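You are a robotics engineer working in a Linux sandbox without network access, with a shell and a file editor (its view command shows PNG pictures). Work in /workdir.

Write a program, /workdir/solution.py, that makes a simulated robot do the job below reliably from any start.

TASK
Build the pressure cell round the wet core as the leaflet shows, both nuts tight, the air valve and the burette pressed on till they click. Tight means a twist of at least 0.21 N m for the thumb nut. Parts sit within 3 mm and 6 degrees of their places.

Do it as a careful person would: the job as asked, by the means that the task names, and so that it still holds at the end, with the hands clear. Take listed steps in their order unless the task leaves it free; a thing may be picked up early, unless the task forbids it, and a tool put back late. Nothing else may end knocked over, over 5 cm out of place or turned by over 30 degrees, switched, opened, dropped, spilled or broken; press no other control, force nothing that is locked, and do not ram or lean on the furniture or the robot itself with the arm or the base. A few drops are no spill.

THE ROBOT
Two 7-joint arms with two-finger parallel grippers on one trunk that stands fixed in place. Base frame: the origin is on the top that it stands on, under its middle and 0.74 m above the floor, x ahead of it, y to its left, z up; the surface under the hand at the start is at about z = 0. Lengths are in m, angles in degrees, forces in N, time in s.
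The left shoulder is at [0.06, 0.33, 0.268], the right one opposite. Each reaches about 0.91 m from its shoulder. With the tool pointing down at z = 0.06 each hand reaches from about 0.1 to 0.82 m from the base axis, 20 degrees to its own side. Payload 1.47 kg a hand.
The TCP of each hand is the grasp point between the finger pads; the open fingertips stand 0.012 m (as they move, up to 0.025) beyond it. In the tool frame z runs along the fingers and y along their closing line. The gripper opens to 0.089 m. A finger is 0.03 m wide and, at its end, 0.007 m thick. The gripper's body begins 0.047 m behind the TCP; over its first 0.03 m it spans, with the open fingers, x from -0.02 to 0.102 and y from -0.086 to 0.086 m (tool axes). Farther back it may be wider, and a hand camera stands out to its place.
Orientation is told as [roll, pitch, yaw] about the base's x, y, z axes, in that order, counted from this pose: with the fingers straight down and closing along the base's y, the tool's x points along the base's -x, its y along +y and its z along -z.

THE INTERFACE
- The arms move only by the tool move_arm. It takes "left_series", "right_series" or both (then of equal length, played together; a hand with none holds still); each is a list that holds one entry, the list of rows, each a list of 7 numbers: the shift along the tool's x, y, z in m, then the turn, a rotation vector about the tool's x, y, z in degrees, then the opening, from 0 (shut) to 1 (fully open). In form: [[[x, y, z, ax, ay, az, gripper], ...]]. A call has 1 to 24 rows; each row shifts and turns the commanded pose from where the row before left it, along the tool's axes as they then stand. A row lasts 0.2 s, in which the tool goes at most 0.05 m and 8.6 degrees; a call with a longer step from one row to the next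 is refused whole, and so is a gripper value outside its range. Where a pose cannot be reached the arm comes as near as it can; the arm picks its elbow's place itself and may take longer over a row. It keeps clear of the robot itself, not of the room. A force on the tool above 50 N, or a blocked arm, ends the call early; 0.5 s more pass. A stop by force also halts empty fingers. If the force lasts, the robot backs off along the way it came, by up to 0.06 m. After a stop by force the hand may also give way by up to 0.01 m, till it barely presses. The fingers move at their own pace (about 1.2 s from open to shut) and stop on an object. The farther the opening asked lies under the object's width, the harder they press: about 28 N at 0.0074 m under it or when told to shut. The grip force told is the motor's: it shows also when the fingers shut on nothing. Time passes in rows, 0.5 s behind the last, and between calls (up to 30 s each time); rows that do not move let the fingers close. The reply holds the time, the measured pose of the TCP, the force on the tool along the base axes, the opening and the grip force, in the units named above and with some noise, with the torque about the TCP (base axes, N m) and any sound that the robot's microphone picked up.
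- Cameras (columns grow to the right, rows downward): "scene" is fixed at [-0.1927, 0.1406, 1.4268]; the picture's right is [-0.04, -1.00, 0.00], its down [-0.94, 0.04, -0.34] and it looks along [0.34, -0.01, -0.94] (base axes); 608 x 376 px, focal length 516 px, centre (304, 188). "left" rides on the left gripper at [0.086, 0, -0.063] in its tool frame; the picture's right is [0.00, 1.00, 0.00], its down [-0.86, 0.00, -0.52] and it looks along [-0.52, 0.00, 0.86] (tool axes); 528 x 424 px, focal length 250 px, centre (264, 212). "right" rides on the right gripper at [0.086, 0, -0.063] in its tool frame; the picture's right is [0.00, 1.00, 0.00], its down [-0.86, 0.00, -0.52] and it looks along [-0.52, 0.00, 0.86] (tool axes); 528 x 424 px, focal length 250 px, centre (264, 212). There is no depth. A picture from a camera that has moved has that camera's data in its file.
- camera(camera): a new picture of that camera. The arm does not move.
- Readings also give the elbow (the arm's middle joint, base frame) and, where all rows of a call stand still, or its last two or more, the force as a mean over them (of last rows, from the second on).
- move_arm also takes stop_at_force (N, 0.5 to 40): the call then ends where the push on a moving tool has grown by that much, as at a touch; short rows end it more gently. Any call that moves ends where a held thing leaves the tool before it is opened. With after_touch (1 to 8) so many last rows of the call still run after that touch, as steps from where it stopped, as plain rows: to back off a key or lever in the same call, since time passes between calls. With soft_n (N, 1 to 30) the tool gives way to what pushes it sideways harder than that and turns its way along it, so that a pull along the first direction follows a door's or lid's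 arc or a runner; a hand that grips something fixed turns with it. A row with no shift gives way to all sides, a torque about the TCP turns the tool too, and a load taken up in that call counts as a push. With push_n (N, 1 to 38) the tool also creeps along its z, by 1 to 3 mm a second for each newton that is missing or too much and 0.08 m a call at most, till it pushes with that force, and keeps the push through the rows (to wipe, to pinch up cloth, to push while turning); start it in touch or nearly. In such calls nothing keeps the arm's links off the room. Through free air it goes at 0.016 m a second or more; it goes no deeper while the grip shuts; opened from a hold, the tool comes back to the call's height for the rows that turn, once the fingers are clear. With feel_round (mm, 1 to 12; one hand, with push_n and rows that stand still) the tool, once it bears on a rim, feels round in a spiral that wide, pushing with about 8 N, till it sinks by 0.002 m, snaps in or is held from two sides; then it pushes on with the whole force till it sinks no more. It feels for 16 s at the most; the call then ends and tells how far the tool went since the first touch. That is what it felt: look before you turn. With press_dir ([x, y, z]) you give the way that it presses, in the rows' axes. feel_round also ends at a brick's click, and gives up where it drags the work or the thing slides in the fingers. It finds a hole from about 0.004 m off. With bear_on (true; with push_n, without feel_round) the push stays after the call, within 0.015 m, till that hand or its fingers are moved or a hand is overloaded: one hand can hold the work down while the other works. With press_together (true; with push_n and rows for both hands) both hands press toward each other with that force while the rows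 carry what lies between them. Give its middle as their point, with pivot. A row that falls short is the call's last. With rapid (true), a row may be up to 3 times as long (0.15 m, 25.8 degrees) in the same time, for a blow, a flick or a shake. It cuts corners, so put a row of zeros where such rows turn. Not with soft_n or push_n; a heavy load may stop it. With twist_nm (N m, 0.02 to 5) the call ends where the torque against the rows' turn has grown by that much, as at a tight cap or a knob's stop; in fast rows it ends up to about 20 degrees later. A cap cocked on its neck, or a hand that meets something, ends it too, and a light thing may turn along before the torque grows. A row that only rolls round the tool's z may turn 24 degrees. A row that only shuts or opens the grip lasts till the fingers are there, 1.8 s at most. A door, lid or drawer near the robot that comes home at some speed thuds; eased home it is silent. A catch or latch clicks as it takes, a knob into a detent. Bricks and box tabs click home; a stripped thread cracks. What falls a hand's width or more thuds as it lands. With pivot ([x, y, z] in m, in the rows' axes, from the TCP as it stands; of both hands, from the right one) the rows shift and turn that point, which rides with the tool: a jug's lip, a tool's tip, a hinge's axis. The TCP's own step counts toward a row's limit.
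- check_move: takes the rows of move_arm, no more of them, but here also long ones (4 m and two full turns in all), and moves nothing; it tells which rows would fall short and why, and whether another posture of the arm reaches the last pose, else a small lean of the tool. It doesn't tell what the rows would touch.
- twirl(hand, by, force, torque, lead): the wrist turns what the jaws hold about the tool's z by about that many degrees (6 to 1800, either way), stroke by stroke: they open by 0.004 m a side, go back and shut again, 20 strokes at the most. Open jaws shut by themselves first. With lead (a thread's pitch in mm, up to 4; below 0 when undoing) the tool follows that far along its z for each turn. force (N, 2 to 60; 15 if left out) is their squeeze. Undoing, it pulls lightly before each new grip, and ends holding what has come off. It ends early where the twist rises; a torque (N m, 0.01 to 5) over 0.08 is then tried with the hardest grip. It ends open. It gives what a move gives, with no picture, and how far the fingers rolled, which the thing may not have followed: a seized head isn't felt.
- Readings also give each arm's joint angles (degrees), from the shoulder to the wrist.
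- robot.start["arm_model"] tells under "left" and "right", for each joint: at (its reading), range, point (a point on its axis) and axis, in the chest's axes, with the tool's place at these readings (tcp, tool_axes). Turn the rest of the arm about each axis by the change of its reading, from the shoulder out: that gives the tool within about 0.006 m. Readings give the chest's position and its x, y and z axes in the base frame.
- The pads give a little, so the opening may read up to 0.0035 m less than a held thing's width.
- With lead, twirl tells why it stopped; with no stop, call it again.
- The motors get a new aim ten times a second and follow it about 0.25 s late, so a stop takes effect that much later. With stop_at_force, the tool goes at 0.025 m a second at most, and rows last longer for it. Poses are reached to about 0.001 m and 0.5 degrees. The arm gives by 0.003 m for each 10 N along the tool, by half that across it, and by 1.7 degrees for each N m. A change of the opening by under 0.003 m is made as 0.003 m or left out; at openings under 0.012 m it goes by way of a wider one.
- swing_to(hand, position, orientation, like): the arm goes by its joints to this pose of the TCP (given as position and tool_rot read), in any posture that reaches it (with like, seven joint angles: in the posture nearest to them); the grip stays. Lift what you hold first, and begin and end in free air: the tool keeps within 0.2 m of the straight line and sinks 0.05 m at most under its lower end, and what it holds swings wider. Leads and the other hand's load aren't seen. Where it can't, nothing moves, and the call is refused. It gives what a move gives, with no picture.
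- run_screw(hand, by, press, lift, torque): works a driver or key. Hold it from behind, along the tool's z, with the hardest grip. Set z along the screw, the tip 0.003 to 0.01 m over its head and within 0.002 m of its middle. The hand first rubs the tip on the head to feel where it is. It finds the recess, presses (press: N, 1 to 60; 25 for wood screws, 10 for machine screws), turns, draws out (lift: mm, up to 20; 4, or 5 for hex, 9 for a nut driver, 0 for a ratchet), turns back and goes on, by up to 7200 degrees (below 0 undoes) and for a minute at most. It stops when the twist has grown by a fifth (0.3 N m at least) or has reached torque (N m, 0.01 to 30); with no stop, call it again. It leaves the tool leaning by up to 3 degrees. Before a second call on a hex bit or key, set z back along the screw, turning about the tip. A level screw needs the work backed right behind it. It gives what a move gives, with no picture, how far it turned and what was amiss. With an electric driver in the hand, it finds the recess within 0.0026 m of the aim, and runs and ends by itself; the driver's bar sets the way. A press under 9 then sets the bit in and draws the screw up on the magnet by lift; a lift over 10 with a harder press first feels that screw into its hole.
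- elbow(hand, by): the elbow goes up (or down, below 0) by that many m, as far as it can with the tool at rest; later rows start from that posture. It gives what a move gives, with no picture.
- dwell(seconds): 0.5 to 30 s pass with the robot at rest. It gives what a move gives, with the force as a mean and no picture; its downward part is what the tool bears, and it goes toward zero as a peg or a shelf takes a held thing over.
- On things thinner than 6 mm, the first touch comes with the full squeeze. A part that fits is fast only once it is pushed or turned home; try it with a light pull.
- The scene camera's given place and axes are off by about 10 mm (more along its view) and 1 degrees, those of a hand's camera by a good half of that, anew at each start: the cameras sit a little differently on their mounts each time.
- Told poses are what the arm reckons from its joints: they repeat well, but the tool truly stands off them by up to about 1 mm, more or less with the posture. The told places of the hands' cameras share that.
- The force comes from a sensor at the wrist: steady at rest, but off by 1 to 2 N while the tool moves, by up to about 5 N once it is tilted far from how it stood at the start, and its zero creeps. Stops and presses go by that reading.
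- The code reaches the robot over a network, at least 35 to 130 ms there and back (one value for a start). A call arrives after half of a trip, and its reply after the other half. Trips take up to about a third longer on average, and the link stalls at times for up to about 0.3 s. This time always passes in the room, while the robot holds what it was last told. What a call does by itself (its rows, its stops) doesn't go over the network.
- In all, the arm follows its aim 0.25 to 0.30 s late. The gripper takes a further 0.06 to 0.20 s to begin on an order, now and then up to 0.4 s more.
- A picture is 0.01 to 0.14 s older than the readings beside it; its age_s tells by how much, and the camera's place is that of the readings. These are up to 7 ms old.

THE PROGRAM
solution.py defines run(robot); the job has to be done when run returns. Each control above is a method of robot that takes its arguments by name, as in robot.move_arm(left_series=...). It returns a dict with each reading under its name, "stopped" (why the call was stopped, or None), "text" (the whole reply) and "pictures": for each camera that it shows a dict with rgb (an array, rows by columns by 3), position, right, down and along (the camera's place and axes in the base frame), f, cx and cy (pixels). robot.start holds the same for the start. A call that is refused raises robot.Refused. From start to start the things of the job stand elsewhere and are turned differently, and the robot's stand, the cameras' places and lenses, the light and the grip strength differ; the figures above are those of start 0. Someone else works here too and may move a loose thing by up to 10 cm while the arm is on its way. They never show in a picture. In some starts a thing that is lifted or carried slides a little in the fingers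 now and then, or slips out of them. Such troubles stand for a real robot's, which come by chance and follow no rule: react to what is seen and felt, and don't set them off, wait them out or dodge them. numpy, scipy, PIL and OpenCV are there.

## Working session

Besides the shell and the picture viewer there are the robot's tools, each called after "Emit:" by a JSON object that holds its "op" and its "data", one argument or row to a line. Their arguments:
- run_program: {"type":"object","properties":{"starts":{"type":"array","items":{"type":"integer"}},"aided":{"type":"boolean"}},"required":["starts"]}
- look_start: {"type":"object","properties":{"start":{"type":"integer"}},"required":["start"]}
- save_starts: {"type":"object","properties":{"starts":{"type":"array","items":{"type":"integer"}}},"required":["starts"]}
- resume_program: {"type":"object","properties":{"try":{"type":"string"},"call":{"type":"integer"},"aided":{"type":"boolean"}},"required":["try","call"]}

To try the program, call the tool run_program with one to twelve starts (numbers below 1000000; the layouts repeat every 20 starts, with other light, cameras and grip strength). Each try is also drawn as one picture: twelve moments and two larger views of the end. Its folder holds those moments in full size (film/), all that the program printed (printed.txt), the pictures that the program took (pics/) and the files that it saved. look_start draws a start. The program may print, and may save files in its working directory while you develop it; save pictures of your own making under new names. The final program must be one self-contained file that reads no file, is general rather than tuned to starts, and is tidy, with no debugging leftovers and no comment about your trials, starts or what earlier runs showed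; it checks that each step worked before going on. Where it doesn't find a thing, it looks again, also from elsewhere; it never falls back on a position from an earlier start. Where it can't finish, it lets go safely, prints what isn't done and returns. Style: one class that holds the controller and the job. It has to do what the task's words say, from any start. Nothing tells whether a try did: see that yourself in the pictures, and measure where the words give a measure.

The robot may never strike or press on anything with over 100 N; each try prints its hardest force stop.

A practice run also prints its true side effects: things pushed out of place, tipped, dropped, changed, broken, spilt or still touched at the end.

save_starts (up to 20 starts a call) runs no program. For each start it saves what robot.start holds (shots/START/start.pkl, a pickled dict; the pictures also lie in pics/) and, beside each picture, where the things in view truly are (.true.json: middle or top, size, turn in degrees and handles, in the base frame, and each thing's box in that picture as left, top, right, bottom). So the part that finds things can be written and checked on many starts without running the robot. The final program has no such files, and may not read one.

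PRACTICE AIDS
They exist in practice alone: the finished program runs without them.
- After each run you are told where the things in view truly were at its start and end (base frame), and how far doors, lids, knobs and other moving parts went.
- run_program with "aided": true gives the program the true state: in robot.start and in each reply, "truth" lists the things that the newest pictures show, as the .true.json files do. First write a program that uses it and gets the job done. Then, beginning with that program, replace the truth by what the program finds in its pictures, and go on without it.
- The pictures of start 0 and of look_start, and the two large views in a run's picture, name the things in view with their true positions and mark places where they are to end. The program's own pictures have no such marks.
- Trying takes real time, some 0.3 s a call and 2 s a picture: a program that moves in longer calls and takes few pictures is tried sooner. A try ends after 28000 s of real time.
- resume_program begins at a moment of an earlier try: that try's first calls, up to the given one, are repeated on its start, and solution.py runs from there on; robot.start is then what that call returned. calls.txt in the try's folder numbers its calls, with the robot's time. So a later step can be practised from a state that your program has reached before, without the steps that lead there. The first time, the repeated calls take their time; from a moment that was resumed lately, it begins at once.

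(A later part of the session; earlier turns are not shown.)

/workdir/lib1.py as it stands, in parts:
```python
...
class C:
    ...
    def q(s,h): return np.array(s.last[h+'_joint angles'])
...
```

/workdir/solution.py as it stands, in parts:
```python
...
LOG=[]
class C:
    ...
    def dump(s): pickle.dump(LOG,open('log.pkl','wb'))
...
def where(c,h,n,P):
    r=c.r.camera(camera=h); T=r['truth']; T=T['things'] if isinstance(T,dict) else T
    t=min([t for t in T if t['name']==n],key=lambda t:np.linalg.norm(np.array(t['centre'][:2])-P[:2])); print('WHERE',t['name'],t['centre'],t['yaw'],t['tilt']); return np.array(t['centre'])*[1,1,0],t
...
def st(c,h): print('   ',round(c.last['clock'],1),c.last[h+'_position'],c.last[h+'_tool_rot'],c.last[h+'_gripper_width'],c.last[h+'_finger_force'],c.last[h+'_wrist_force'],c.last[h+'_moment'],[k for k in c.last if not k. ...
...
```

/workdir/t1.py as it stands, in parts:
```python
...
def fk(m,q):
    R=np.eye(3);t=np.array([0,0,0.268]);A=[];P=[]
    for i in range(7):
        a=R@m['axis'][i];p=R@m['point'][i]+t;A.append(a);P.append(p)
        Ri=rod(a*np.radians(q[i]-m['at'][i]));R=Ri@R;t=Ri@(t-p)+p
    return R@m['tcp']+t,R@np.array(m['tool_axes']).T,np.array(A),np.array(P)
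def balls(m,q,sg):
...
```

View /workdir/v/m.png

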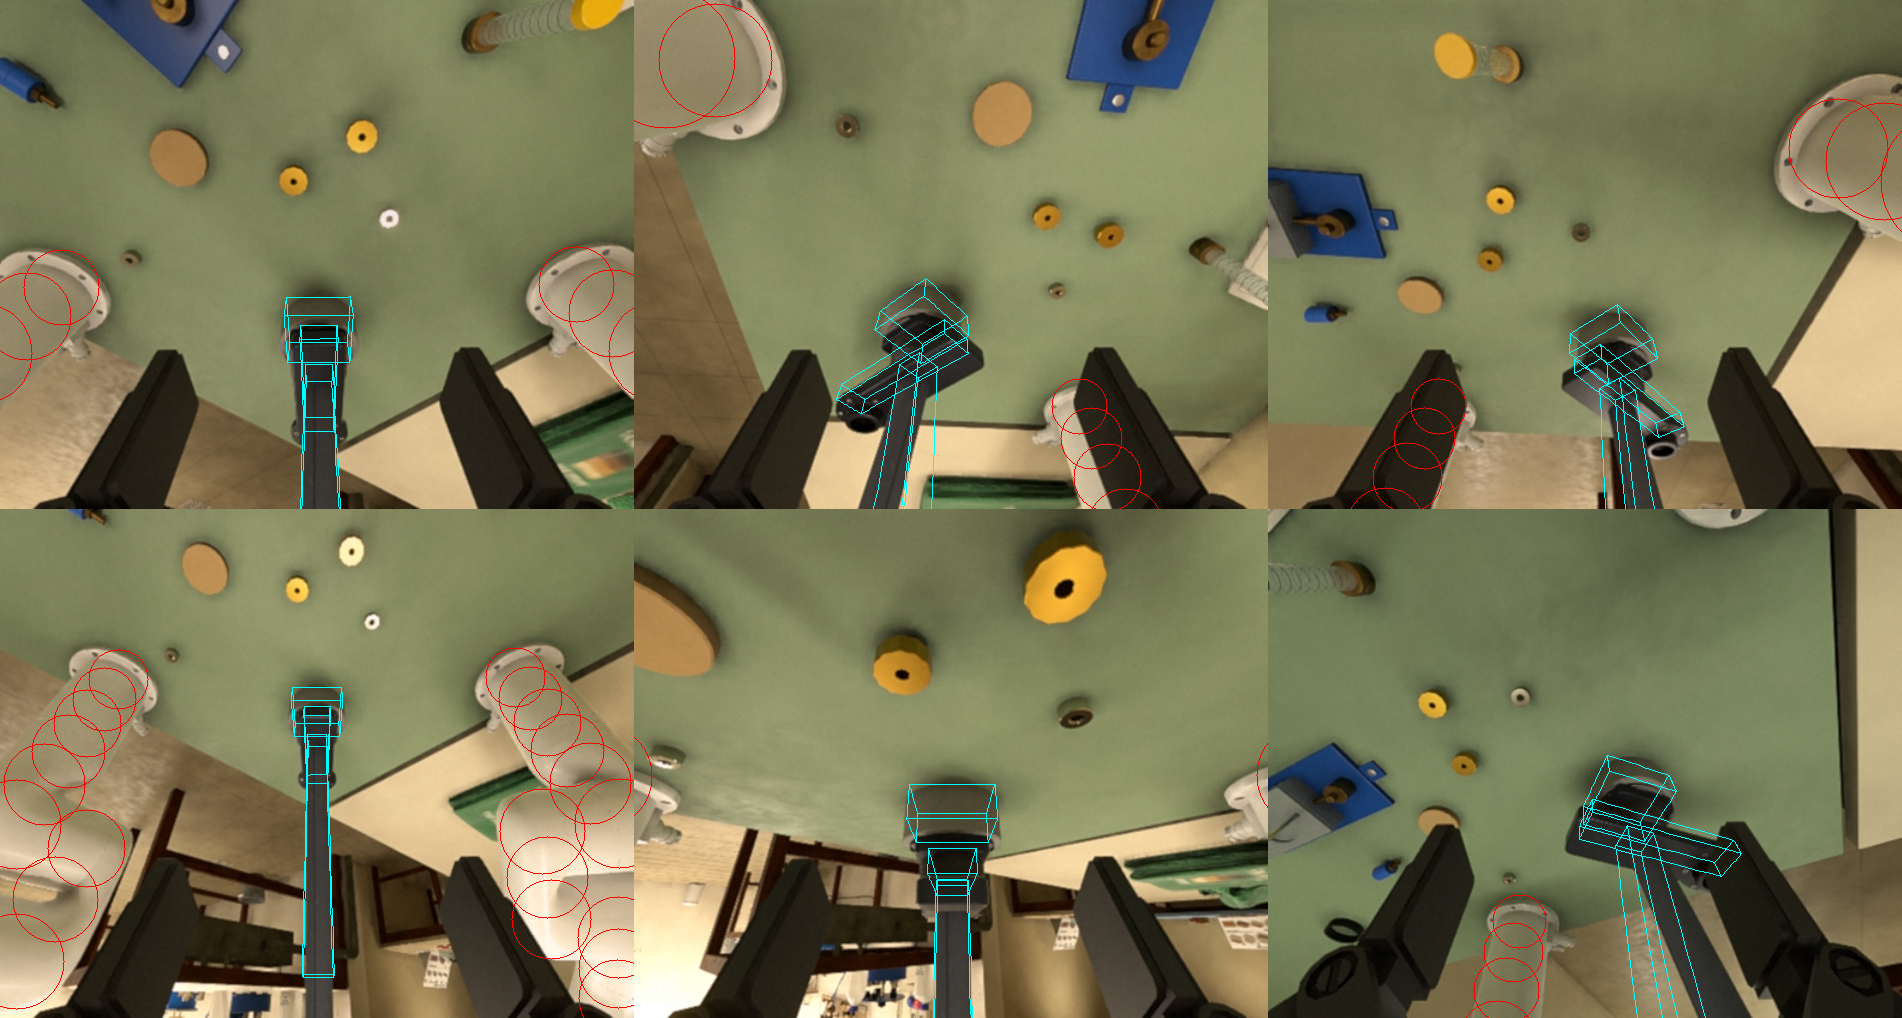

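```bash
mkdir -p /workdir/src; cd /workdir/src; cat > a_head.py <<'E'
"""Builds the pressure cell round the wet core, in the order of the leaflet.

Poses are 4x4 matrices in the base frame. A shape is a list of solids in its
own frame, and a body is a (pose, shape) pair. The same shapes serve to find
things in pictures and to keep the arms clear of them.
"""
from collections import namedtuple
from itertools import product
from types import SimpleNamespace

import cv2
import numpy as np
from scipy.spatial.transform import Rotation

Solid = namedtuple("Solid", "middle half bore")


def box(x0, x1, y0, y1, z0, z1):
    low, high = np.array([x0, y0, z0], float), np.array([x1, y1, z1], float)
    return Solid((low + high) / 2, abs(high - low) / 2, None)


def tube(radius, z0, z1, bore=0.0, x=0.0):
    return box(x - radius, x + radius, -radius, radius, z0, z1)._replace(bore=bore)


def pose(x=0.0, y=0.0, z=0.0, yaw=0.0, pitch=0.0, roll=0.0):
    result = np.eye(4)
    result[:3, :3] = Rotation.from_euler("xyz", [roll, pitch, yaw], degrees=True).as_matrix()
    result[:3, 3] = x, y, z
    return result


def nudge(step):
    """The pose of a shift and a rotation vector."""
    result = np.eye(4)
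    result[:3, :3] = Rotation.from_rotvec(step[3:]).as_matrix()
    result[:3, 3] = step[:3]
    return result


def carry(frame, points):
    return points @ np.swapaxes(frame[..., :3, :3], -1, -2) + frame[..., None, :3, 3]


def length(vectors):
    return np.linalg.norm(vectors, axis=-1)


def heading(vector):
    return np.degrees(np.arctan2(vector[1], vector[0]))


def wrap(degrees):
    return (degrees + 180) % 360 - 180


inverse = np.linalg.inv

HANDS = ("left", "right")
DOWN = pose(pitch=180)
FULL_OPENING = 0.0889
STUD_X, STUD_TOP, PORT_X = 0.0475, 0.127, 0.106

POST = [tube(0.046, 0, 0.04), box(-0.04, 0.04, -0.03, 0.03, 0.04, 0.085),
        box(-0.125, 0.055, -0.026, 0.026, 0.085, 0.115), box(-0.02, 0.016, -0.017, 0.017, 0.115, 1.2)]
BASE = [box(-0.075, 0.1355, -0.05, 0.05, 0, 0.008),
        box(-0.063, 0.063, -0.0385, 0.0385, 0.008, 0.034),
        tube(0.013, 0.008, 0.026, x=PORT_X), tube(0.005, 0.026, 0.037, x=PORT_X),
        tube(0.003, 0.034, STUD_TOP, x=STUD_X), tube(0.003, 0.034, STUD_TOP, x=-STUD_X),
        box(-0.099, -0.075, -0.012, 0.012, 0, 0.006), box(0.1355, 0.1595, -0.012, 0.012, 0, 0.006)]
SHEET = [box(-0.21, 0.21, 0, 0.282, -0.002, 0)]
SHEET_POSES = [pose(yaw=yaw) @ pose(y=-0.0965, roll=70) for yaw in (0, 180)]
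E
cat > b_geom.py <<'E'


class Unfinished(Exception):
E
cat > b_geom.py <<'E'

    # ------------------------------------------------------------ geometry

    @staticmethod
    def distance(points, bodies):
        """Signed distance from each point to the nearest of the bodies."""
        nearest = np.full(points.shape[:-1], 1.0)
        for frame, shape in bodies:
            local = (points - frame[:3, 3]) @ frame[:3, :3]
            reach = max(length(solid.middle) + length(solid.half) for solid in shape)
            near = length(local) < reach + 0.15
            local, least = local[near], nearest[near]
            for middle, half, bore in shape:
                out = abs(local - middle)
                if bore is None:
                    out -= half
                else:
                    radius = length(out[:, :2])
                    side = np.maximum(radius - half[0], bore - radius if bore else -1)
                    out = np.stack([side, out[:, 2] - half[2]], -1)
                least = np.minimum(least, length(np.maximum(out, 0)) + np.minimum(out.max(-1), 0))
            nearest[near] = least
        return nearest

    @staticmethod
    def hidden(eye, points, bodies, grow=-0.0003):
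        """Tells for each point whether a body, grown by so much, hides it from the eye."""
        result = np.zeros(points.shape[:-1], bool)
        for frame, shape in bodies:
            origin = (eye - frame[:3, 3]) @ frame[:3, :3]
            ray = (points - eye) @ frame[:3, :3] + 1e-12
            flat = (ray[..., :2] ** 2).sum(-1)
            for middle, half, bore in shape:
                start = origin - middle
                a, b = (-half - grow - start) / ray, (half + grow - start) / ray
                enter = np.maximum(np.minimum(a, b).max(-1), 0)
                leave = np.minimum(np.maximum(a, b).min(-1), 1)
                if bore is not None:
                    closest = -(ray[..., :2] @ start[:2]) / flat
                    miss = start[:2] @ start[:2] - closest ** 2 * flat
                    outer, inner = (np.sqrt(np.maximum(r * r - miss, 0) / flat)
                                    for r in (half[0] + grow, max(bore - grow, 0) if bore else 0))
                    enter, leave = np.maximum(enter, closest - outer), np.minimum(leave, closest + outer)
                    leave[(enter > closest - inner) & (leave < closest + inner)] = -1
                result |= enter < leave
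        return result

    @staticmethod
    def balls(shape):
        """Rows of (x, y, z, radius) that roughly fill a shape."""
        rows = []
        for middle, half, bore in shape:
            radius = half.min()
            spans = [np.linspace(radius - h, h - radius, int(np.ceil(1.2 * (h / radius - 1))) + 1) for h in half]
            rows += [[*(middle + at), radius] for at in product(*spans)
                     if bore is None or np.hypot(*at[:2]) <= half[0] - radius + 0.002]
        return np.array(rows)

    @staticmethod
    def fingertip(opening):
        """How far the fingertips stand beyond the TCP."""
        return np.sqrt(0.055 ** 2 - (opening / 2 - 0.009) ** 2) - 0.03

    def finger_shape(self, opening):
        pad, tip = opening / 2, self.fingertip(opening)
        return [solid for side in (-1, 1) for solid in (
            box(-0.015, 0.015, side * pad, side * (pad + 0.007), tip - 0.016, tip),
            box(-0.015, 0.015, side * pad, side * (pad + 0.0135), tip - 0.055, tip - 0.014),
            box(-0.016, 0.016, side * (pad + 0.006), side * (pad + 0.028), tip - 0.07, tip - 0.042),
            box(-0.016, 0.016, side * (pad + 0.012), side * (pad + 0.045), -0.085, -0.042))]

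    def hand_shape(self, hand, opening):
        x, y, z = self.arms[hand].mount[:3, 3]
        return self.finger_shape(opening) + [
            box(-0.023, 0.023, -0.052, 0.052, -0.1, -0.047), box(-0.038, 0.038, -0.04, 0.04, -0.17, -0.085),
            box(-0.058, -0.03, -0.019, 0.019, -0.122, -0.08), box(0.03, x, -0.012, 0.012, -0.14, -0.1),
            box(x - 0.025, x + 0.025, y - 0.025, y + 0.025, z - 0.045, z + 0.012)]

    # ---------------------------------------------------------- kinematics

    def chain(self, hand, joints):
        """Tool poses, joint axes and points on these axes for rows of joint angles."""
        model = self.arms[hand].model
        turn = np.tile(np.eye(3), (len(joints), 1, 1))
        shift = np.tile(self.chest, (len(joints), 1))
        axes, points = [], []
        for axis, point, angle in zip(model["axis"], model["point"], np.radians(joints - model["at"]).T):
            axes.append(turn @ axis)
            points.append(turn @ point + shift)
            turn = Rotation.from_rotvec(axes[-1] * angle[:, None]).as_matrix() @ turn
            shift = points[-1] - turn @ point
        tool = np.tile(np.eye(4), (len(joints), 1, 1))
        tool[:, :3, :3] = turn @ np.transpose(model["tool_axes"])
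        tool[:, :3, 3] = turn @ model["tcp"] + shift
        return tool, np.stack(axes, 1), np.stack(points, 1)

    def postures(self, hand, goals, seeds=None):
        """Joint angles with the elbow up for each tool pose; NaN where there are none."""
        arm, goals = self.arms[hand], np.array(goals)
        low, high = np.transpose(arm.model["range"])
        result = np.full((len(goals), 7), np.nan)
        for forearm in (0, 70, -70) if seeds is None else (None,):
            todo = np.isnan(result[:, 0]) & ((not forearm) | (goals[:, 2, 2] > -0.99))
            goal = goals[todo]
            if not len(goal):
                continue
            if seeds is None:
                wrist = goal[:, :3, 3] - 0.25 * goal[:, :3, 2] - arm.shoulder
                joints = np.tile([0.0, 0, 0, 110, forearm, 70, 0], (len(goal), 1))
                joints[:, 0] = -arm.side * heading(wrist.T)
                twist = np.swapaxes(self.chain(hand, joints)[0], 1, 2)[:, :3, :3] @ goal[:, :3, :3]
                joints[:, 6] = heading(twist[:, :2, 1].T) - 90
                joints[:, 6] *= -arm.side
            else:
                joints = np.nan_to_num(seeds)
            for _ in range(30):
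                tool, axes, points = self.chain(hand, joints)
                turn = Rotation.from_matrix(goal[:, :3, :3] @ np.swapaxes(tool[:, :3, :3], 1, 2)).as_rotvec()
                error = np.hstack([goal[:, :3, 3] - tool[:, :3, 3], 0.3 * turn])
                if length(error).max() < 2e-4:
                    break
                slope = np.concatenate([np.cross(axes, tool[:, None, :3, 3] - points), 0.3 * axes], -1)
                slope[:, 2] = 0
                step = slope @ np.linalg.solve(np.swapaxes(slope, 1, 2) @ slope + 1e-4 * np.eye(6), error[..., None])
                joints += np.degrees(step[..., 0] / np.maximum(abs(step).max(1) / 0.5, 1))
            if seeds is None:
                joints = wrap(joints)
            good = (length(error) < 1e-3) & (joints > low + 4).all(1) & (joints < high - 4).all(1)
            good &= joints[:, 3] > 28
            result[np.flatnonzero(todo)[good]] = joints[good]
        return result

    def arm_balls(self, hand, joints, opening, load=None):
        """Ball middles for each posture, and radii, from the arm's foot out to the fingers and their load."""
        tool, axes, points = self.chain(hand, joints)
        side, along = self.arms[hand].side, tool[:, :3, 2]
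        shoulder, elbow, wrist, flange = (points[:, i] for i in (1, 3, 5, 6))
        upper = (points[:, 2] - shoulder) / 0.293
        fore = axes[:, 4] * np.sign((axes[:, 4] * (wrist - elbow)).sum(1))[:, None]
        bulge1, bulge3, bulge5 = -0.07 * side * axes[:, 1], 0.075 * side * axes[:, 3], 0.055 * side * axes[:, 5]
        links = [(shoulder * [1, 1, 0], shoulder, 6, 0.052),
                 (shoulder + bulge1, shoulder + bulge1 + 0.12 * upper, 3, 0.05),
                 (shoulder + 0.14 * upper, shoulder + 0.24 * upper, 3, 0.05),
                 (elbow, elbow + bulge3, 2, 0.046),
                 (wrist - 0.25 * fore + bulge3, wrist - 0.25 * fore, 2, 0.046),
                 (wrist - 0.2 * fore, wrist - 0.15 * fore, 2, 0.044),
                 (wrist - 0.1 * fore + bulge5, wrist + bulge5, 3, 0.04),
                 (wrist, flange - 0.11 * along, 2, 0.046),
                 (flange - 0.06 * along, flange + 0.06 * along, 4, 0.042)]
        gripper = self.balls(self.hand_shape(hand, opening))
        middles = [np.linspace(a, b, count, axis=1) for a, b, count, _ in links] + [carry(tool, gripper[:, :3])]
        radii = [np.full(count, radius) for _, _, count, radius in links] + [gripper[:, 3]]
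        if load:
            filling = self.balls(load[1])
            middles.append(carry(tool @ load[0], filling[:, :3]))
            radii.append(filling[:, 3])
        return np.concatenate(middles, 1), np.concatenate(radii)

    @staticmethod
    def ball_gap(middles, radii, other_middles, other_radii):
        squares = ((middles ** 2).sum(-1)[..., None] + (other_middles ** 2).sum(-1)[..., None, :]
                   - 2 * middles @ np.swapaxes(other_middles, -1, -2))
        return (np.sqrt(np.maximum(squares, 0)) - radii[:, None] - other_radii).min((-1, -2))

    def clearance(self, hand, joints, opening, load=None, without=(), other_arm=True):
        """The least gap to the room, the things and the robot itself in each posture; -1 for none."""
        result = np.full(len(joints), -1.0)
        valid = ~np.isnan(joints).any(1)
        if not valid.any():
            return result
        middles, radii = self.arm_balls(hand, joints[valid], opening, load)
        gaps = self.distance(middles[:, 6:], self.bodies(without) + [(np.eye(4), POST)])
        for normal, offset in self.walls:
            gaps = np.minimum(gaps, offset - middles[:, 6:, :2] @ normal)
        gaps = np.minimum(gaps, middles[:, 6:, 2] - self.floor + 0.03) - radii[6:]
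        own = self.ball_gap(middles[:, 18:], radii[18:], middles[:, :12], radii[:12])
        other = self.other(hand)
        other_middles, other_radii = self.arm_balls(other, self.joints(other)[None], self.arms[other].opening)
        count = 40 + other_radii.size if other_arm else 6
        foreign = self.ball_gap(middles, radii, other_middles[0, :count], other_radii[:count])
        result[valid] = np.minimum(gaps.min(1), np.minimum(own, foreign - 0.01))
        return result
E
cat > c_move.py <<'E'

    # -------------------------------------------------------------- motion

    @staticmethod
    def other(hand):
        return HANDS[hand == "left"]

    def read(self, hand, name):
        return np.array(self.reply[f"{hand}_{name}"], float)

    def tool(self, hand):
        roll, pitch, yaw = self.read(hand, "tool_rot")
        return pose(*self.read(hand, "position"), yaw, pitch, roll) @ DOWN

    def joints(self, hand):
        return self.read(hand, "joint angles")

    def rows_to(self, hand, goal, step, start=None):
        arm = self.arms[hand]
        change = inverse(arm.aim if start is None else start) @ goal
        turn = Rotation.from_matrix(change[:3, :3]).as_rotvec()
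        count = int(np.ceil(max(length(change[:3, 3]) / step, np.degrees(length(turn)) / 8, 1)))
        shifts = Rotation.from_rotvec(-np.outer(np.arange(count) / count, turn)).apply(change[:3, 3] / count)
        return [[*shift, *np.degrees(turn / count), arm.opening / FULL_OPENING] for shift in shifts]

    def play(self, hand, rows, **options):
        """Runs rows and returns why they were stopped, or None."""
        for first in range(0, len(rows), 24):
            series = [np.array(rows[first:first + 24], float).tolist()]
            self.reply = self.robot.move_arm(**{hand + "_series": series}, **options)
            if self.reply["stopped"]:
                break
        return self.reply["stopped"]

    def move(self, hand, goal, step=0.04, force=None, rest=0):
        """Takes the tool straight to a pose; True if it got there, False if it was stopped."""
        arm = self.arms[hand]
        rows = self.rows_to(hand, goal, step) + [[0] * 6 + [arm.opening / FULL_OPENING]] * rest
        stopped = self.play(hand, rows, **({"stop_at_force": force} if force else {}))
        reached, way = self.tool(hand), goal[:3, 3] - arm.aim[:3, 3]
        if stopped and "row's line" in self.reply["text"] and length(way) > 1e-4:
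            goal = pose(*way * ((reached - goal)[:3, 3] @ way) / (way @ way)) @ goal
        elif stopped:
            goal = reached
        astray = length((reached - goal)[:3, 3]) > 0.005 or abs(reached - goal).max() > 0.04
        arm.aim = reached if astray else goal
        return not (stopped or astray)

    def grip(self, hand, opening):
        """Sets the fingers and returns the opening that they come to."""
        arm = self.arms[hand]
        arm.opening = float(np.clip(opening, 0, FULL_OPENING))
        if self.play(hand, [[0] * 6 + [arm.opening / FULL_OPENING]]):
            arm.aim = self.tool(hand)
        return self.width(hand)

    def width(self, hand):
        return float(self.read(hand, "gripper_width"))

    def swing(self, hand, joints, goal=None):
        goal = self.chain(hand, joints[None])[0][0] if goal is None else goal
        angles = Rotation.from_matrix((goal @ DOWN)[:3, :3]).as_euler("xyz", degrees=True)
        try:
            self.reply = self.robot.swing_to(hand=hand, position=goal[:3, 3].tolist(), orientation=angles.tolist(),
                                             like=joints.tolist())
        except self.robot.Refused:
            return False
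        arrived = not self.reply["stopped"] and length((self.tool(hand) - goal)[:3, 3]) < 0.005
        self.arms[hand].aim = goal if arrived else self.tool(hand)
        return arrived

    def routes(self, hand, end):
        """Yields lists of postures that lead to the end through free air, the short ones first."""
        arm, start = self.arms[hand], self.joints(hand)
        load, known = arm.load and (arm.load.grasp, arm.load.shape), {}

        def gaps(joints):
            return self.clearance(hand, joints, self.width(hand), load, without=[arm.load])

        def free(i, j):
            if (i, j) not in known:
                count = int(abs(nodes[j] - nodes[i]).max() / 5) + 3
                sag = 0.1 * np.minimum(np.arange(count), np.arange(count)[::-1]) / count
                found = gaps(np.linspace(nodes[i], nodes[j], count))
                known[i, j] = (found > np.minimum(0.025, min(found[0], found[-1]) - 0.004 + 0.3 * sag)).all()
            return known[i, j]

        nodes = np.array([start, end])
        if free(0, 1):
            yield [end]
        tools = self.chain(hand, nodes)[0]
        raised = self.postures(hand, [pose(z=z) @ tool for z in (0.08, 0.17) for tool in tools], np.tile(nodes, (2, 1)))
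        folded = [[bearing, shoulder, 0, elbow, 0, 180 - shoulder - elbow, roll]
                  for bearing in np.linspace(start[0], end[0], 3) for roll in np.linspace(start[6], end[6], 3)
                  for shoulder, elbow in ((-35, 120), (-10, 95), (5, 70))]
        vias = np.vstack([raised, folded])
        nodes = np.vstack([nodes, vias[gaps(vias) > 0.02]])
        inner = range(2, len(nodes))
        paths = [(0, i, 1) for i in inner] + [(0, i, j, 1) for i in inner for j in inner if i != j]
        paths.sort(key=lambda path: length(np.diff(nodes[list(path)], axis=0)).sum() + 60 * len(path))
        for path in paths[:250]:
            if all(free(i, j) for i, j in zip(path, path[1:])):
                yield list(nodes[list(path[1:])])

    def travel(self, hand, joints, goal=None):
        """Swings the arm to a posture; False where no way is found or the arm is stopped."""
        for _, route in zip(range(4), self.routes(hand, joints)):
            before = self.joints(hand)
            if all(self.swing(hand, via) for via in route[:-1]) and self.swing(hand, joints, goal):
                return True
            if abs(self.joints(hand) - before).max() > 1:
                break
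        return False

    def make_room(self, hand, postures):
        """Parks the other arm, if need be, so that this one can take these postures."""
        idle = self.other(hand)
        arm = self.arms[idle]
        postures = np.vstack([postures, np.linspace(self.joints(hand), postures[0], 8)])
        busy = self.arm_balls(hand, postures, FULL_OPENING)
        busy = busy[0][:, busy[1] > 0.01], busy[1][busy[1] > 0.01]

        def gap(joints):
            middles, radii = self.arm_balls(idle, joints[None], arm.opening)
            return self.ball_gap(*busy, middles[0, 6:], radii[6:]).min()

        present = gap(self.joints(idle))
        if present > 0.07:
            return
        rests = np.array([[-arm.side * bearing, shoulder, 0, elbow, 0, 180 - shoulder - elbow, self.joints(idle)[6]]
                          for bearing in arm.side * np.arange(-40, 121, 20)
                          for shoulder, elbow in ((-45, 135), (-25, 125), (0, 110), (-10, 95))])
        room = self.clearance(idle, rests, arm.opening)
        merit = np.minimum([gap(joints) for joints in rests], 0.16) + np.minimum(room, 0.06)
        merit -= 1e-4 * abs(rests - self.joints(idle)).max(1) + (room < 0.03)
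        for best in np.argsort(-merit)[:4]:
            if room[best] >= 0.03 and gap(rests[best]) > present + 0.015 and self.travel(idle, rests[best]):
                return

    def view_pose(self, hand, target, distance, bearing, slant):
        """The tool pose from which the hand's camera looks at a point."""
        camera = pose(*target, bearing, -slant) @ DOWN @ pose(z=-distance, yaw=90)
        return camera @ inverse(self.arms[hand].mount)

    def go_view(self, hand, goals):
        """Brings the tool to the first of these poses that it can reach in free air."""
        joints = self.postures(hand, goals)
        clear = self.clearance(hand, joints, self.arms[hand].opening, other_arm=False) > 0.03
        for best in np.flatnonzero(clear)[:3]:
            self.make_room(hand, joints[best][None])
            if self.travel(hand, joints[best], goals[best]):
                return True
        return False
E
cat > d_init.py <<'E'


class CellBuilder:
    """The controller and the job."""

    def __init__(self, robot):
        self.robot, self.reply = robot, robot.start
        self.chest = np.array(robot.start["chest position"], float)
        self.arms = {}
        for hand, side in zip(HANDS, (1, -1)):
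            model = robot.start["arm_model"][hand]
            self.arms[hand] = SimpleNamespace(
                model=model, side=side, shoulder=self.chest + model["point"][1], aim=self.tool(hand),
                opening=min(self.width(hand), FULL_OPENING), load=None,
                mount=inverse(self.tool(hand)) @ self.camera_pose(robot.start["pictures"][hand]))
        self.base = self.leaflet = None
        self.floor = 0.3
        self.walls, self.parts, self.views = [], [], []

    @staticmethod
    def camera_pose(picture):
        result = pose(*picture["position"])
        axes = np.transpose([picture["right"], picture["down"], picture["along"]])
        result[:3, :3] = Rotation.from_matrix(axes).as_matrix()
        return result

    def bodies(self, without=()):
        """What stands on the table, as far as it is known."""
        result = [(part.pose, part.shape) for part in self.parts
                  if part.pose is not None and not any(part is skipped for skipped in without)]
        if self.base is not None:
            result.append((self.base, BASE))
        if self.leaflet is not None:
            result += [(self.leaflet @ side, SHEET) for side in SHEET_POSES]
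        return result
E
cat > t2.py <<'E'
import pickle,time,numpy as np
exec(''.join(open('/workdir/src/'+f).read() for f in ('a_head.py','d_init.py','b_geom.py','c_move.py')))
np.set_printoptions(precision=4,suppress=True,linewidth=160)
class R: pass
for s in range(20):
    r=R();r.start=pickle.load(open(f'/workdir/shots/{s}/start.pkl','rb'));c=CellBuilder(r)
    print(s,*[(c.arms[h].mount[:3,3],c.arms[h].mount[:3,2],r.start['pictures'][h]['f'],r.start['pictures'][h]['rgb'].shape[:2]) for h in HANDS[:1]],c.arms['right'].mount[:3,3],c.arms['left'].shoulder)
for h in HANDS:
    G=[pose(0.4,0.1,0.1,yaw=y,pitch=p)@DOWN for y in range(0,360,30) for p in (0,-55)]
    t=time.time();q=c.postures(h,G);print(time.time()-t);print(q[::3].round(0))
    c.floor=0;t=time.time();print(c.clearance(h,q,0.04),time.time()-t)
    print(c.view_pose(h,[0.4,0.1,0],0.2,0,31.1), c.arm_balls(h,q[:1],0.04)[1].shape)
E
cd ..; python src/t2.py
```

```text
0 (array([ 0.0868,  0.0008, -0.0641]), array([-0.5174, -0.0001,  0.8557]), 249.6, (424, 528)) [ 0.0856 -0.0002 -0.0636] [0.06   0.3301 0.268 ]
1 (array([ 0.0868,  0.0006, -0.064 ]), array([-0.5171,  0.0019,  0.8559]), 249.6, (424, 528)) [ 0.0858  0.0005 -0.0636] [0.0601 0.3301 0.2679]
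2 (array([ 0.0855,  0.0005, -0.0637]), array([-0.5158, -0.0001,  0.8567]), 249.6, (424, 528)) [ 0.0861 -0.0006 -0.0639] [0.0599 0.3298 0.2681]
3 (array([ 0.0826,  0.0005, -0.0583]), array([-0.5192, -0.0003,  0.8547]), 249.6, (424, 528)) [ 0.086   0.     -0.0638] [0.0601 0.33   0.268 ]
4 (array([ 0.0857,  0.0007, -0.064 ]), array([-0.5176, -0.0016,  0.8556]), 249.6, (424, 528)) [ 0.086  -0.0007 -0.0639] [0.0599 0.33   0.2681]
5 (array([ 0.0867, -0.0007, -0.0639]), array([-0.5194,  0.0008,  0.8546]), 249.6, (424, 528)) [ 0.0861  0.0005 -0.0637] [0.0599 0.3301 0.268 ]
6 (array([ 0.0868, -0.0006, -0.0642]), array([-0.5169, -0.0003,  0.8561]), 249.6, (424, 528)) [ 0.087   0.0004 -0.0637] [0.0601 0.3299 0.2679]
7 (array([ 0.0874, -0.0002, -0.0636]), array([-0.5159, -0.0004,  0.8566]), 249.6, (424, 528)) [ 0.0862  0.0005 -0.0638] [0.06   0.3301 0.2681]
8 (array([ 0.0867, -0.0007, -0.0638]), array([-0.5169, -0.0011,  0.856 ]), 249.6, (424, 528)) [ 0.0864  0.0004 -0.0636] [0.0599 0.33   0.2681]
9 (array([ 0.0865, -0.0011, -0.064 ]), array([-0.5158,  0.0012,  0.8567]), 249.6, (424, 528)) [ 0.0867  0.0003 -0.0638] [0.0598 0.33   0.268 ]
10 (array([ 0.086 ,  0.0011, -0.0639]), array([-0.5177, -0.0003,  0.8556]), 249.6, (424, 528)) [ 0.0857 -0.0003 -0.0639] [0.0598 0.3301 0.2678]
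11 (array([ 0.0864, -0.0005, -0.0639]), array([-0.5179, -0.0008,  0.8555]), 249.6, (424, 528)) [ 0.0866  0.0001 -0.0635] [0.0602 0.3301 0.268 ]
12 (array([ 0.0856, -0.0002, -0.0636]), array([-0.5178, -0.0014,  0.8555]), 249.6, (424, 528)) [ 0.0862 -0.0006 -0.0634] [0.06   0.3299 0.2681]
13 (array([ 0.0868, -0.0009, -0.0639]), array([-0.5184,  0.0007,  0.8551]), 249.6, (424, 528)) [ 0.0865  0.0009 -0.0637] [0.0601 0.33   0.2679]
14 (array([ 0.0861,  0.0009, -0.0638]), array([-0.5171, -0.001 ,  0.8559]), 249.6, (424, 528)) [ 0.0833 -0.0003 -0.0598] [0.0599 0.33   0.268 ]
15 (array([ 0.0868, -0.0004, -0.0639]), array([-0.5178,  0.0011,  0.8555]), 249.6, (424, 528)) [ 0.0861  0.0005 -0.0635] [0.0599 0.3301 0.2679]
16 (array([ 0.0867,  0.0004, -0.0638]), array([-0.5193,  0.0009,  0.8546]), 249.6, (424, 528)) [ 0.0855  0.0001 -0.0637] [0.0602 0.3301 0.2681]
17 (array([ 0.0852,  0.0001, -0.064 ]), array([-0.5181,  0.0001,  0.8553]), 249.6, (424, 528)) [ 0.0861 -0.0005 -0.0638] [0.0602 0.3299 0.268 ]
18 (array([ 0.0871, -0.0008, -0.064 ]), array([-0.517 , -0.0002,  0.856 ]), 249.6, (424, 528)) [ 0.0862  0.0006 -0.0634] [0.0599 0.3301 0.2681]
19 (array([ 0.0856, -0.0004, -0.0637]), array([-0.5172,  0.0006,  0.8558]), 249.6, (424, 528)) [ 0.0867 -0.0003 -0.0635] [0.0599 0.33   0.268 ]
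0.008597373962402344
[[  34.    1.    0.  140.   -0.   40. -146.]
 [  58.    7.    0.  143.  -73.   59.  -35.]
 [  34.    1.    0.  140.   -0.   40.  -56.]
 [  43.   42.    0.   86.  -14.  106.  -14.]
 [  34.    1.    0.  140.   -0.   40.   34.]
 [  14.   30.    0.  108.   35.   88.   28.]
 [  34.    1.    0.  140.   -0.   40.  124.]
 [  25.   -5.    0.  158.  125.   35.   28.]]
[ 0.0068  0.0789  0.0068  0.0648  0.0068  0.008   0.0067 -0.0377  0.0067 -0.0402  0.0067 -0.0361  0.0067  0.0209  0.0067  0.0789  0.0068  0.0789  0.0068
  0.0789  0.0068  0.0789 -1.      0.0789] 0.013580560684204102
[[-1.     -0.0005 -0.0008  0.3822]
 [-0.0005  1.     -0.001   0.1004]
 [ 0.0008 -0.001  -1.      0.1074]
 [ 0.      0.      0.      1.    ]] (121,)
0.02609419822692871
[[  52.   23.    0.  108.   -0.   48. -128.]
 [  55.   15.    0.  131. -130.   27.  -31.]
 [  52.   23.    0.  108.   -0.   48.  142.]
 [  34.   27.    0.  114.   69.   61.   45.]
 [  52.   23.    0.  108.   -0.   48.   52.]
 [  nan   nan   nan   nan   nan   nan   nan]
 [  52.   23.    0.  108.   -0.   48.  -38.]
 [  69.   51.    0.   72.  -40.   97.  -41.]]
[ 0.1061  0.0779  0.1061  0.0779 -1.      0.0779  0.1061  0.0779  0.1061  0.0779  0.1061  0.0779  0.1061  0.0779  0.1061 -1.      0.1061 -1.      0.1061
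 -1.      0.1061  0.0632  0.1061  0.0327] 0.005699872970581055
[[-1.     -0.0006 -0.0006  0.3834]
 [-0.0006  1.     -0.0001  0.1003]
 [ 0.0006 -0.0001 -1.      0.1077]
 [ 0.      0.      0.      1.    ]] (121,)
```

```bash
cd /workdir/src; python - <<'E'
s=open('b_geom.py').read()
old=s[s.index("    def clearance("):]
new='''    def clearance(self, hand, joints, opening, load=None, without=(), other_arm=True, floor=0.0):
        """The least gap to the room, the things and the robot itself in each posture; -1 for none.

        Down at the work, where no floor is given, the fingers' gaps count threefold.
        """
        result = np.full(len(joints), -1.0)
        valid = ~np.isnan(joints).any(1)
        if not valid.any():
            return result
        middles, radii = self.arm_balls(hand, joints[valid], opening, load)
        moving, slim = middles[:, 6:], radii[6:] < 0.009
        gaps = self.distance(moving, self.bodies(without) + [(np.eye(4), POST)])
        for normal, offset in self.walls:
            gaps = np.minimum(gaps, offset - moving[..., :2] @ normal)
        gaps = np.minimum(gaps, moving[..., 2] - floor + 0.05 * slim) - radii[6:]
        gaps[:, slim] *= 1 if floor else 3
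        own = self.ball_gap(middles[:, 18:], radii[18:], middles[:, :12], radii[:12])
        other = self.other(hand)
        other_middles, other_radii = self.arm_balls(other, self.joints(other)[None], self.arms[other].opening)
        count = len(other_radii) if other_arm else 6
        foreign = self.ball_gap(middles, radii, other_middles[0, :count], other_radii[:count])
        result[valid] = np.minimum(gaps.min(1), np.minimum(own, foreign - 0.01))
        return result
'''
open('b_geom.py','w').write(s.replace(old,new))
s=open('c_move.py').read()
s=s.replace("load, without=[arm.load])","load, [arm.load], floor=self.floor)")
s=s.replace("other_arm=False) > 0.03","other_arm=False, floor=self.floor) > 0.03")
open('c_move.py','w').write(s)
s=open('d_init.py').read()
s=s.replace("self.floor = 0.3","self.floor = 0.28")
open('d_init.py','w').write(s)
E
cat >> a_head.py <<'E'

# pinch: height on the axis that the pads take; low: how far over the foot the fingertips stay;
# wall: how far off the axis a ring is taken; width: the opening on it; seats: (x, z) of its foot on the base.
Kind = namedtuple("Kind", "name shape pinch low wall width seats")
DISC = Kind("porous disc", [tube(0.0265, 0, 0.011)], 0.008, 0.0045, 0, 0.053, [(0, 0.030)])
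SLEEVE = Kind("seal sleeve", [tube(0.030, 0, 0.015, 0.027)], 0.012, 0.0085, 0.0266, 0.007, [(0, 0.034)])
CORE = Kind("wet core", [tube(0.0265, 0, 0.050)], 0.036, 0.024, 0, 0.053, [(0, 0.041)])
COLLAR = Kind("seal collar", [tube(0.030, 0, 0.013, 0.022)], 0.011, 0.0085, 0.0234, 0.013, [(0, 0.0825)])
HEAD = Kind("cell head", [tube(0.0295, 0, 0.012), tube(0.014, 0.012, 0.026), tube(0.005, 0.026, 0.036),
                          tube(0.0105, 0, 0.012, 0.0036, STUD_X), tube(0.0105, 0, 0.012, 0.0036, -STUD_X),
                          box(-0.04, 0.04, -0.007, 0.007, 0.0004, 0.0116)], 0.02, 0.0135, 0, 0.028, [(0, 0.096)])
SPACER = Kind("spacer", [tube(0.010, 0, 0.010, 0.0035)], 0.007, 0.0015, 0, 0.020,
              [(STUD_X, 0.108), (-STUD_X, 0.108)])
NUT = Kind("thumb nut", [tube(0.0137, 0, 0.016, 0.003)], 0.010, 0.003, 0, 0.027,
           [(STUD_X, 0.118), (-STUD_X, 0.118)])
VALVE = Kind("air valve", [tube(0.011, 0, 0.028), tube(0.006, 0.028, 0.033), tube(0.0033, 0.033, 0.045)],
             0.024, 0.008, 0, 0.022, [(0, 0.122)])
BURETTE = Kind("burette", [tube(0.013, 0, 0.018), tube(0.009, 0.018, 0.12), tube(0.011, 0.12, 0.128)],
               0.085, 0.068, 0, 0.017, [(PORT_X, 0.028)])
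KINDS = (DISC, SLEEVE, CORE, COLLAR, HEAD, SPACER, NUT, VALVE, BURETTE)
E
cat > e_plan.py <<'E'

    # ------------------------------------------------------------ planning

    @staticmethod
    def lying(part):
        return abs(part.pose[2, 2]) < 0.5

    def grasp_pose(self, part, yaw, tilt):
        """The tool pose that takes a part from this side, leaning by tilt about the closing line."""
        kind = part.kind
        pinch = carry(part.pose, np.array([[0, 0, kind.pinch]]))[0]
        depth = pinch[2] - (0.002 if self.lying(part) else part.pose[2, 3] + kind.low)
        cos, sin = np.cos(np.radians(tilt)), abs(np.sin(np.radians(tilt)))
        aside = max(0.015 - depth / (cos + sin), 0) * min(abs(tilt) / 15, 1)
        along = self.fingertip(kind.width) - (depth - (0.015 - aside) * sin) / cos
        return pose(*pinch, yaw, tilt) @ DOWN @ pose(np.sign(tilt) * aside, -kind.wall, -along)

    @staticmethod
    def wide(kind):
        """The opening with which the fingers come round a part."""
        return kind.width + (0.015 if kind.wall else 0.014)

    def lifts(self, tool, kind):
        """Heights over a tool pose: a look at the work, and where the arm may swing with the part."""
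        return 0.06, max(0.17 + kind.low + 0.025 - tool[2, 3], 0.08)

    def rate(self, hand, tools, kind, opening, without=()):
        """For tool poses at the work: a merit (below 0 where they won't do) and the postures over them."""
        joints = self.postures(hand, tools)
        stages = [joints]
        gaps = self.clearance(hand, joints, opening, None, without, False)
        joints[gaps < 0.001] = np.nan
        alive = gaps >= 0.001
        if not alive.any():
            return np.full(len(tools), -1.0), np.stack([joints] * 4, 1)
        for heights in np.transpose([(0.025, *self.lifts(tool, kind)) for tool in tools]):
            joints = np.full_like(joints, np.nan)
            joints[alive] = self.postures(hand, [pose(z=z) @ tool for z, tool in zip(heights[alive], np.array(tools)[alive])],
                                          stages[-1][alive])
            gaps = np.minimum(gaps, self.clearance(hand, joints, opening, None, without, False))
            stages.append(joints)
        stages = np.stack(stages, 1)
        strain = (np.maximum(55 - stages[..., 3], 0) + np.maximum(stages[..., 3] - 160, 0)
                  + np.maximum(abs(stages[..., 6]) - 150, 0) + np.maximum(20 - abs(stages[..., 5]), 0)).max(1)
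        merit = 1 + np.minimum(gaps, 0.025) / 0.025 - np.nan_to_num(strain) / 100
        return np.where(gaps >= 0.001, merit, -1.0), stages
E
cat > x_collect.py <<'E'

import pickle
np.set_printoptions(precision=4,suppress=True,linewidth=160)
def run(robot):
    c=CellBuilder(robot);LOG=[];TR={}
    def note(r):
        T=r['truth'];T=T['things'] if isinstance(T,dict) else T
        for t in T: TR[(t['name'],round(t['centre'][0],2),round(t['centre'][1],2))]=t
        return T
    def snap(h,tag):
        r=robot.camera(camera=h);LOG.append((h,tag,{k:v for k,v in c.reply.items() if k not in('pictures','truth','text')},r['pictures'][h],note(r)))
    note(robot.start)
    L=[t for t in TR.values() if t['name']=='leaflet'][0]
    c.leaflet=pose(*L['centre'][:2],0,L['yaw'])
    back=c.leaflet[:2,1];c.walls=[(back,back@c.leaflet[:2,3]+0.11)]
    for h,target,bearing,slant in (('right',(0.42,0.08),70,15),('right',(0.13,-0.14),170,10),('left',(0.55,0.28),-60,15),('left',(0.28,0.48),-120,10),('left',(0.2,0.15),-150,10)):
        t=c.reply['clock'];ok=c.go_view(h,[c.view_pose(h,(*target,0),0.47,bearing+d,slant) for d in (0,30,-30,60,-60)]);print('survey',h,target,ok,c.joints(h),round(c.reply['clock']-t,1));snap(h,'survey')
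    c.floor=0.16
    for t in TR.values():
        for k in KINDS:
            if k.name==t['name']:
                x,y,z=t['centre']
                P=pose(x,y,t['foot_top_z'][0],t['yaw']) if t['tilt']<45 else pose(x,y,z,t['yaw'],90)@pose(z=-0.0225)
                c.parts.append(SimpleNamespace(kind=k,shape=k.shape,pose=P))
    print(len(c.parts),'parts')
    gx,gy=np.meshgrid(np.arange(-0.1,0.9,0.004),np.arange(-0.4,0.7,0.004));G=np.stack([gx,gy,0*gx+0.008],-1);vote=0*gx
    for h,tag,r,p,T in LOG:
        C=c.camera_pose(p);Y=(G-C[:3,3])@C[:3,:3];u=(Y[...,:2]/Y[...,2:]*p['f']+[p['cx'],p['cy']]).astype(np.float32)
        im=p['rgb'].astype(float);m=((im[...,2]>1.3*im[...,0]+8)&(im[...,2]>1.15*im[...,1])).astype(np.float32)
        vote+=cv2.remap(m,u[...,0],u[...,1],1)
    m=cv2.morphologyEx((vote>1.2).astype(np.uint8),cv2.MORPH_CLOSE,np.ones((9,9)));n,lab,st,cen=cv2.connectedComponentsWithStats(m);k=1+st[1:,4].argmax()
    (x,y),(a,b),ang=cv2.minAreaRect(np.c_[gx[lab==k],gy[lab==k]].astype(np.float32));ang+=90*(b>a)
    if np.cos(np.radians(ang-L['yaw']))<0: ang+=180
    c.base=pose(x,y,0,ang)@pose(-0.03);print('base',c.base[:2,3],ang,a,b)
    mid=(c.base@pose(0.03,0,0.03))[:3,3]
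    for h in HANDS:
        az=heading(mid-c.arms[h].shoulder)
        for d,slant,dist in ((60,30,0.29),(140,10,0.27),(220,40,0.33),(300,28,0.29)):
            t=c.reply['clock'];ok=c.go_view(h,[c.view_pose(h,mid,dist+e,az+d+dd,s) for e in (0,0.06) for s in (slant,20,40) for dd in (0,20,-20)]);print('cal',h,ok,c.joints(h),round(c.reply['clock']-t,1))
            if ok: snap(h,'cal')
    hand='right'
    for part in sorted(c.parts,key=lambda p:KINDS.index(p.kind) if 0 else [k.name for k in KINDS].index(p.kind.name)):
        opts=[]
        for h in HANDS:
            if c.lying(part): ax=heading(part.pose[:3,2]);gs=[(ax,35),(ax+180,-30),(ax,45),(ax+180,-20)]
            else: gs=[(y,0) for y in range(0,360,15)]
            tools=[c.grasp_pose(part,*g) for g in gs];m,st=c.rate(h,tools,part.kind,c.wide(part.kind),[part])
            opts+=[(mm-0.1*(h!=hand)-abs(s[3]-c.joints(h)).max()/1500,h,g,T,s) for mm,g,T,s in zip(m,gs,tools,st) if mm>0]
        opts.sort(key=lambda o:-o[0]);done=False;t=c.reply['clock']
        for mm,h,g,T,s in opts[:4]:
            c.make_room(h,s);l1,l2=c.lifts(T,part.kind)
            if not c.travel(h,s[3],pose(z=l2)@T): print('  no travel',h,g);continue
            c.grip(h,c.wide(part.kind))
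            rows=c.rows_to(h,pose(z=l1)@T,0.04)+c.rows_to(h,T,0.02,pose(z=l1)@T);tx=robot.check_move(**{h+'_series':[np.array(rows).tolist()]})['text']
            if 'every row' not in tx: print('  check',h,g,round(mm,2),tx[:150]);continue
            c.move(h,pose(z=l1)@T,rest=2);snap(h,'look '+part.kind.name);c.move(h,pose(z=l2)@T);hand=h;done=True;break
        print(part.kind.name,part.pose[:2,3],len(opts),{h:sum(o[1]==h for o in opts) for h in HANDS},(round(mm,2),h,g) if done else 'FAILED',round(c.reply['clock']-t,1))
    pickle.dump((LOG,list(TR.values()),{k:v for k,v in robot.start.items()}),open('log.pkl','wb'))
E
cat a_head.py d_init.py b_geom.py c_move.py e_plan.py x_collect.py > ../solution.py
```

```text
(no output)
```

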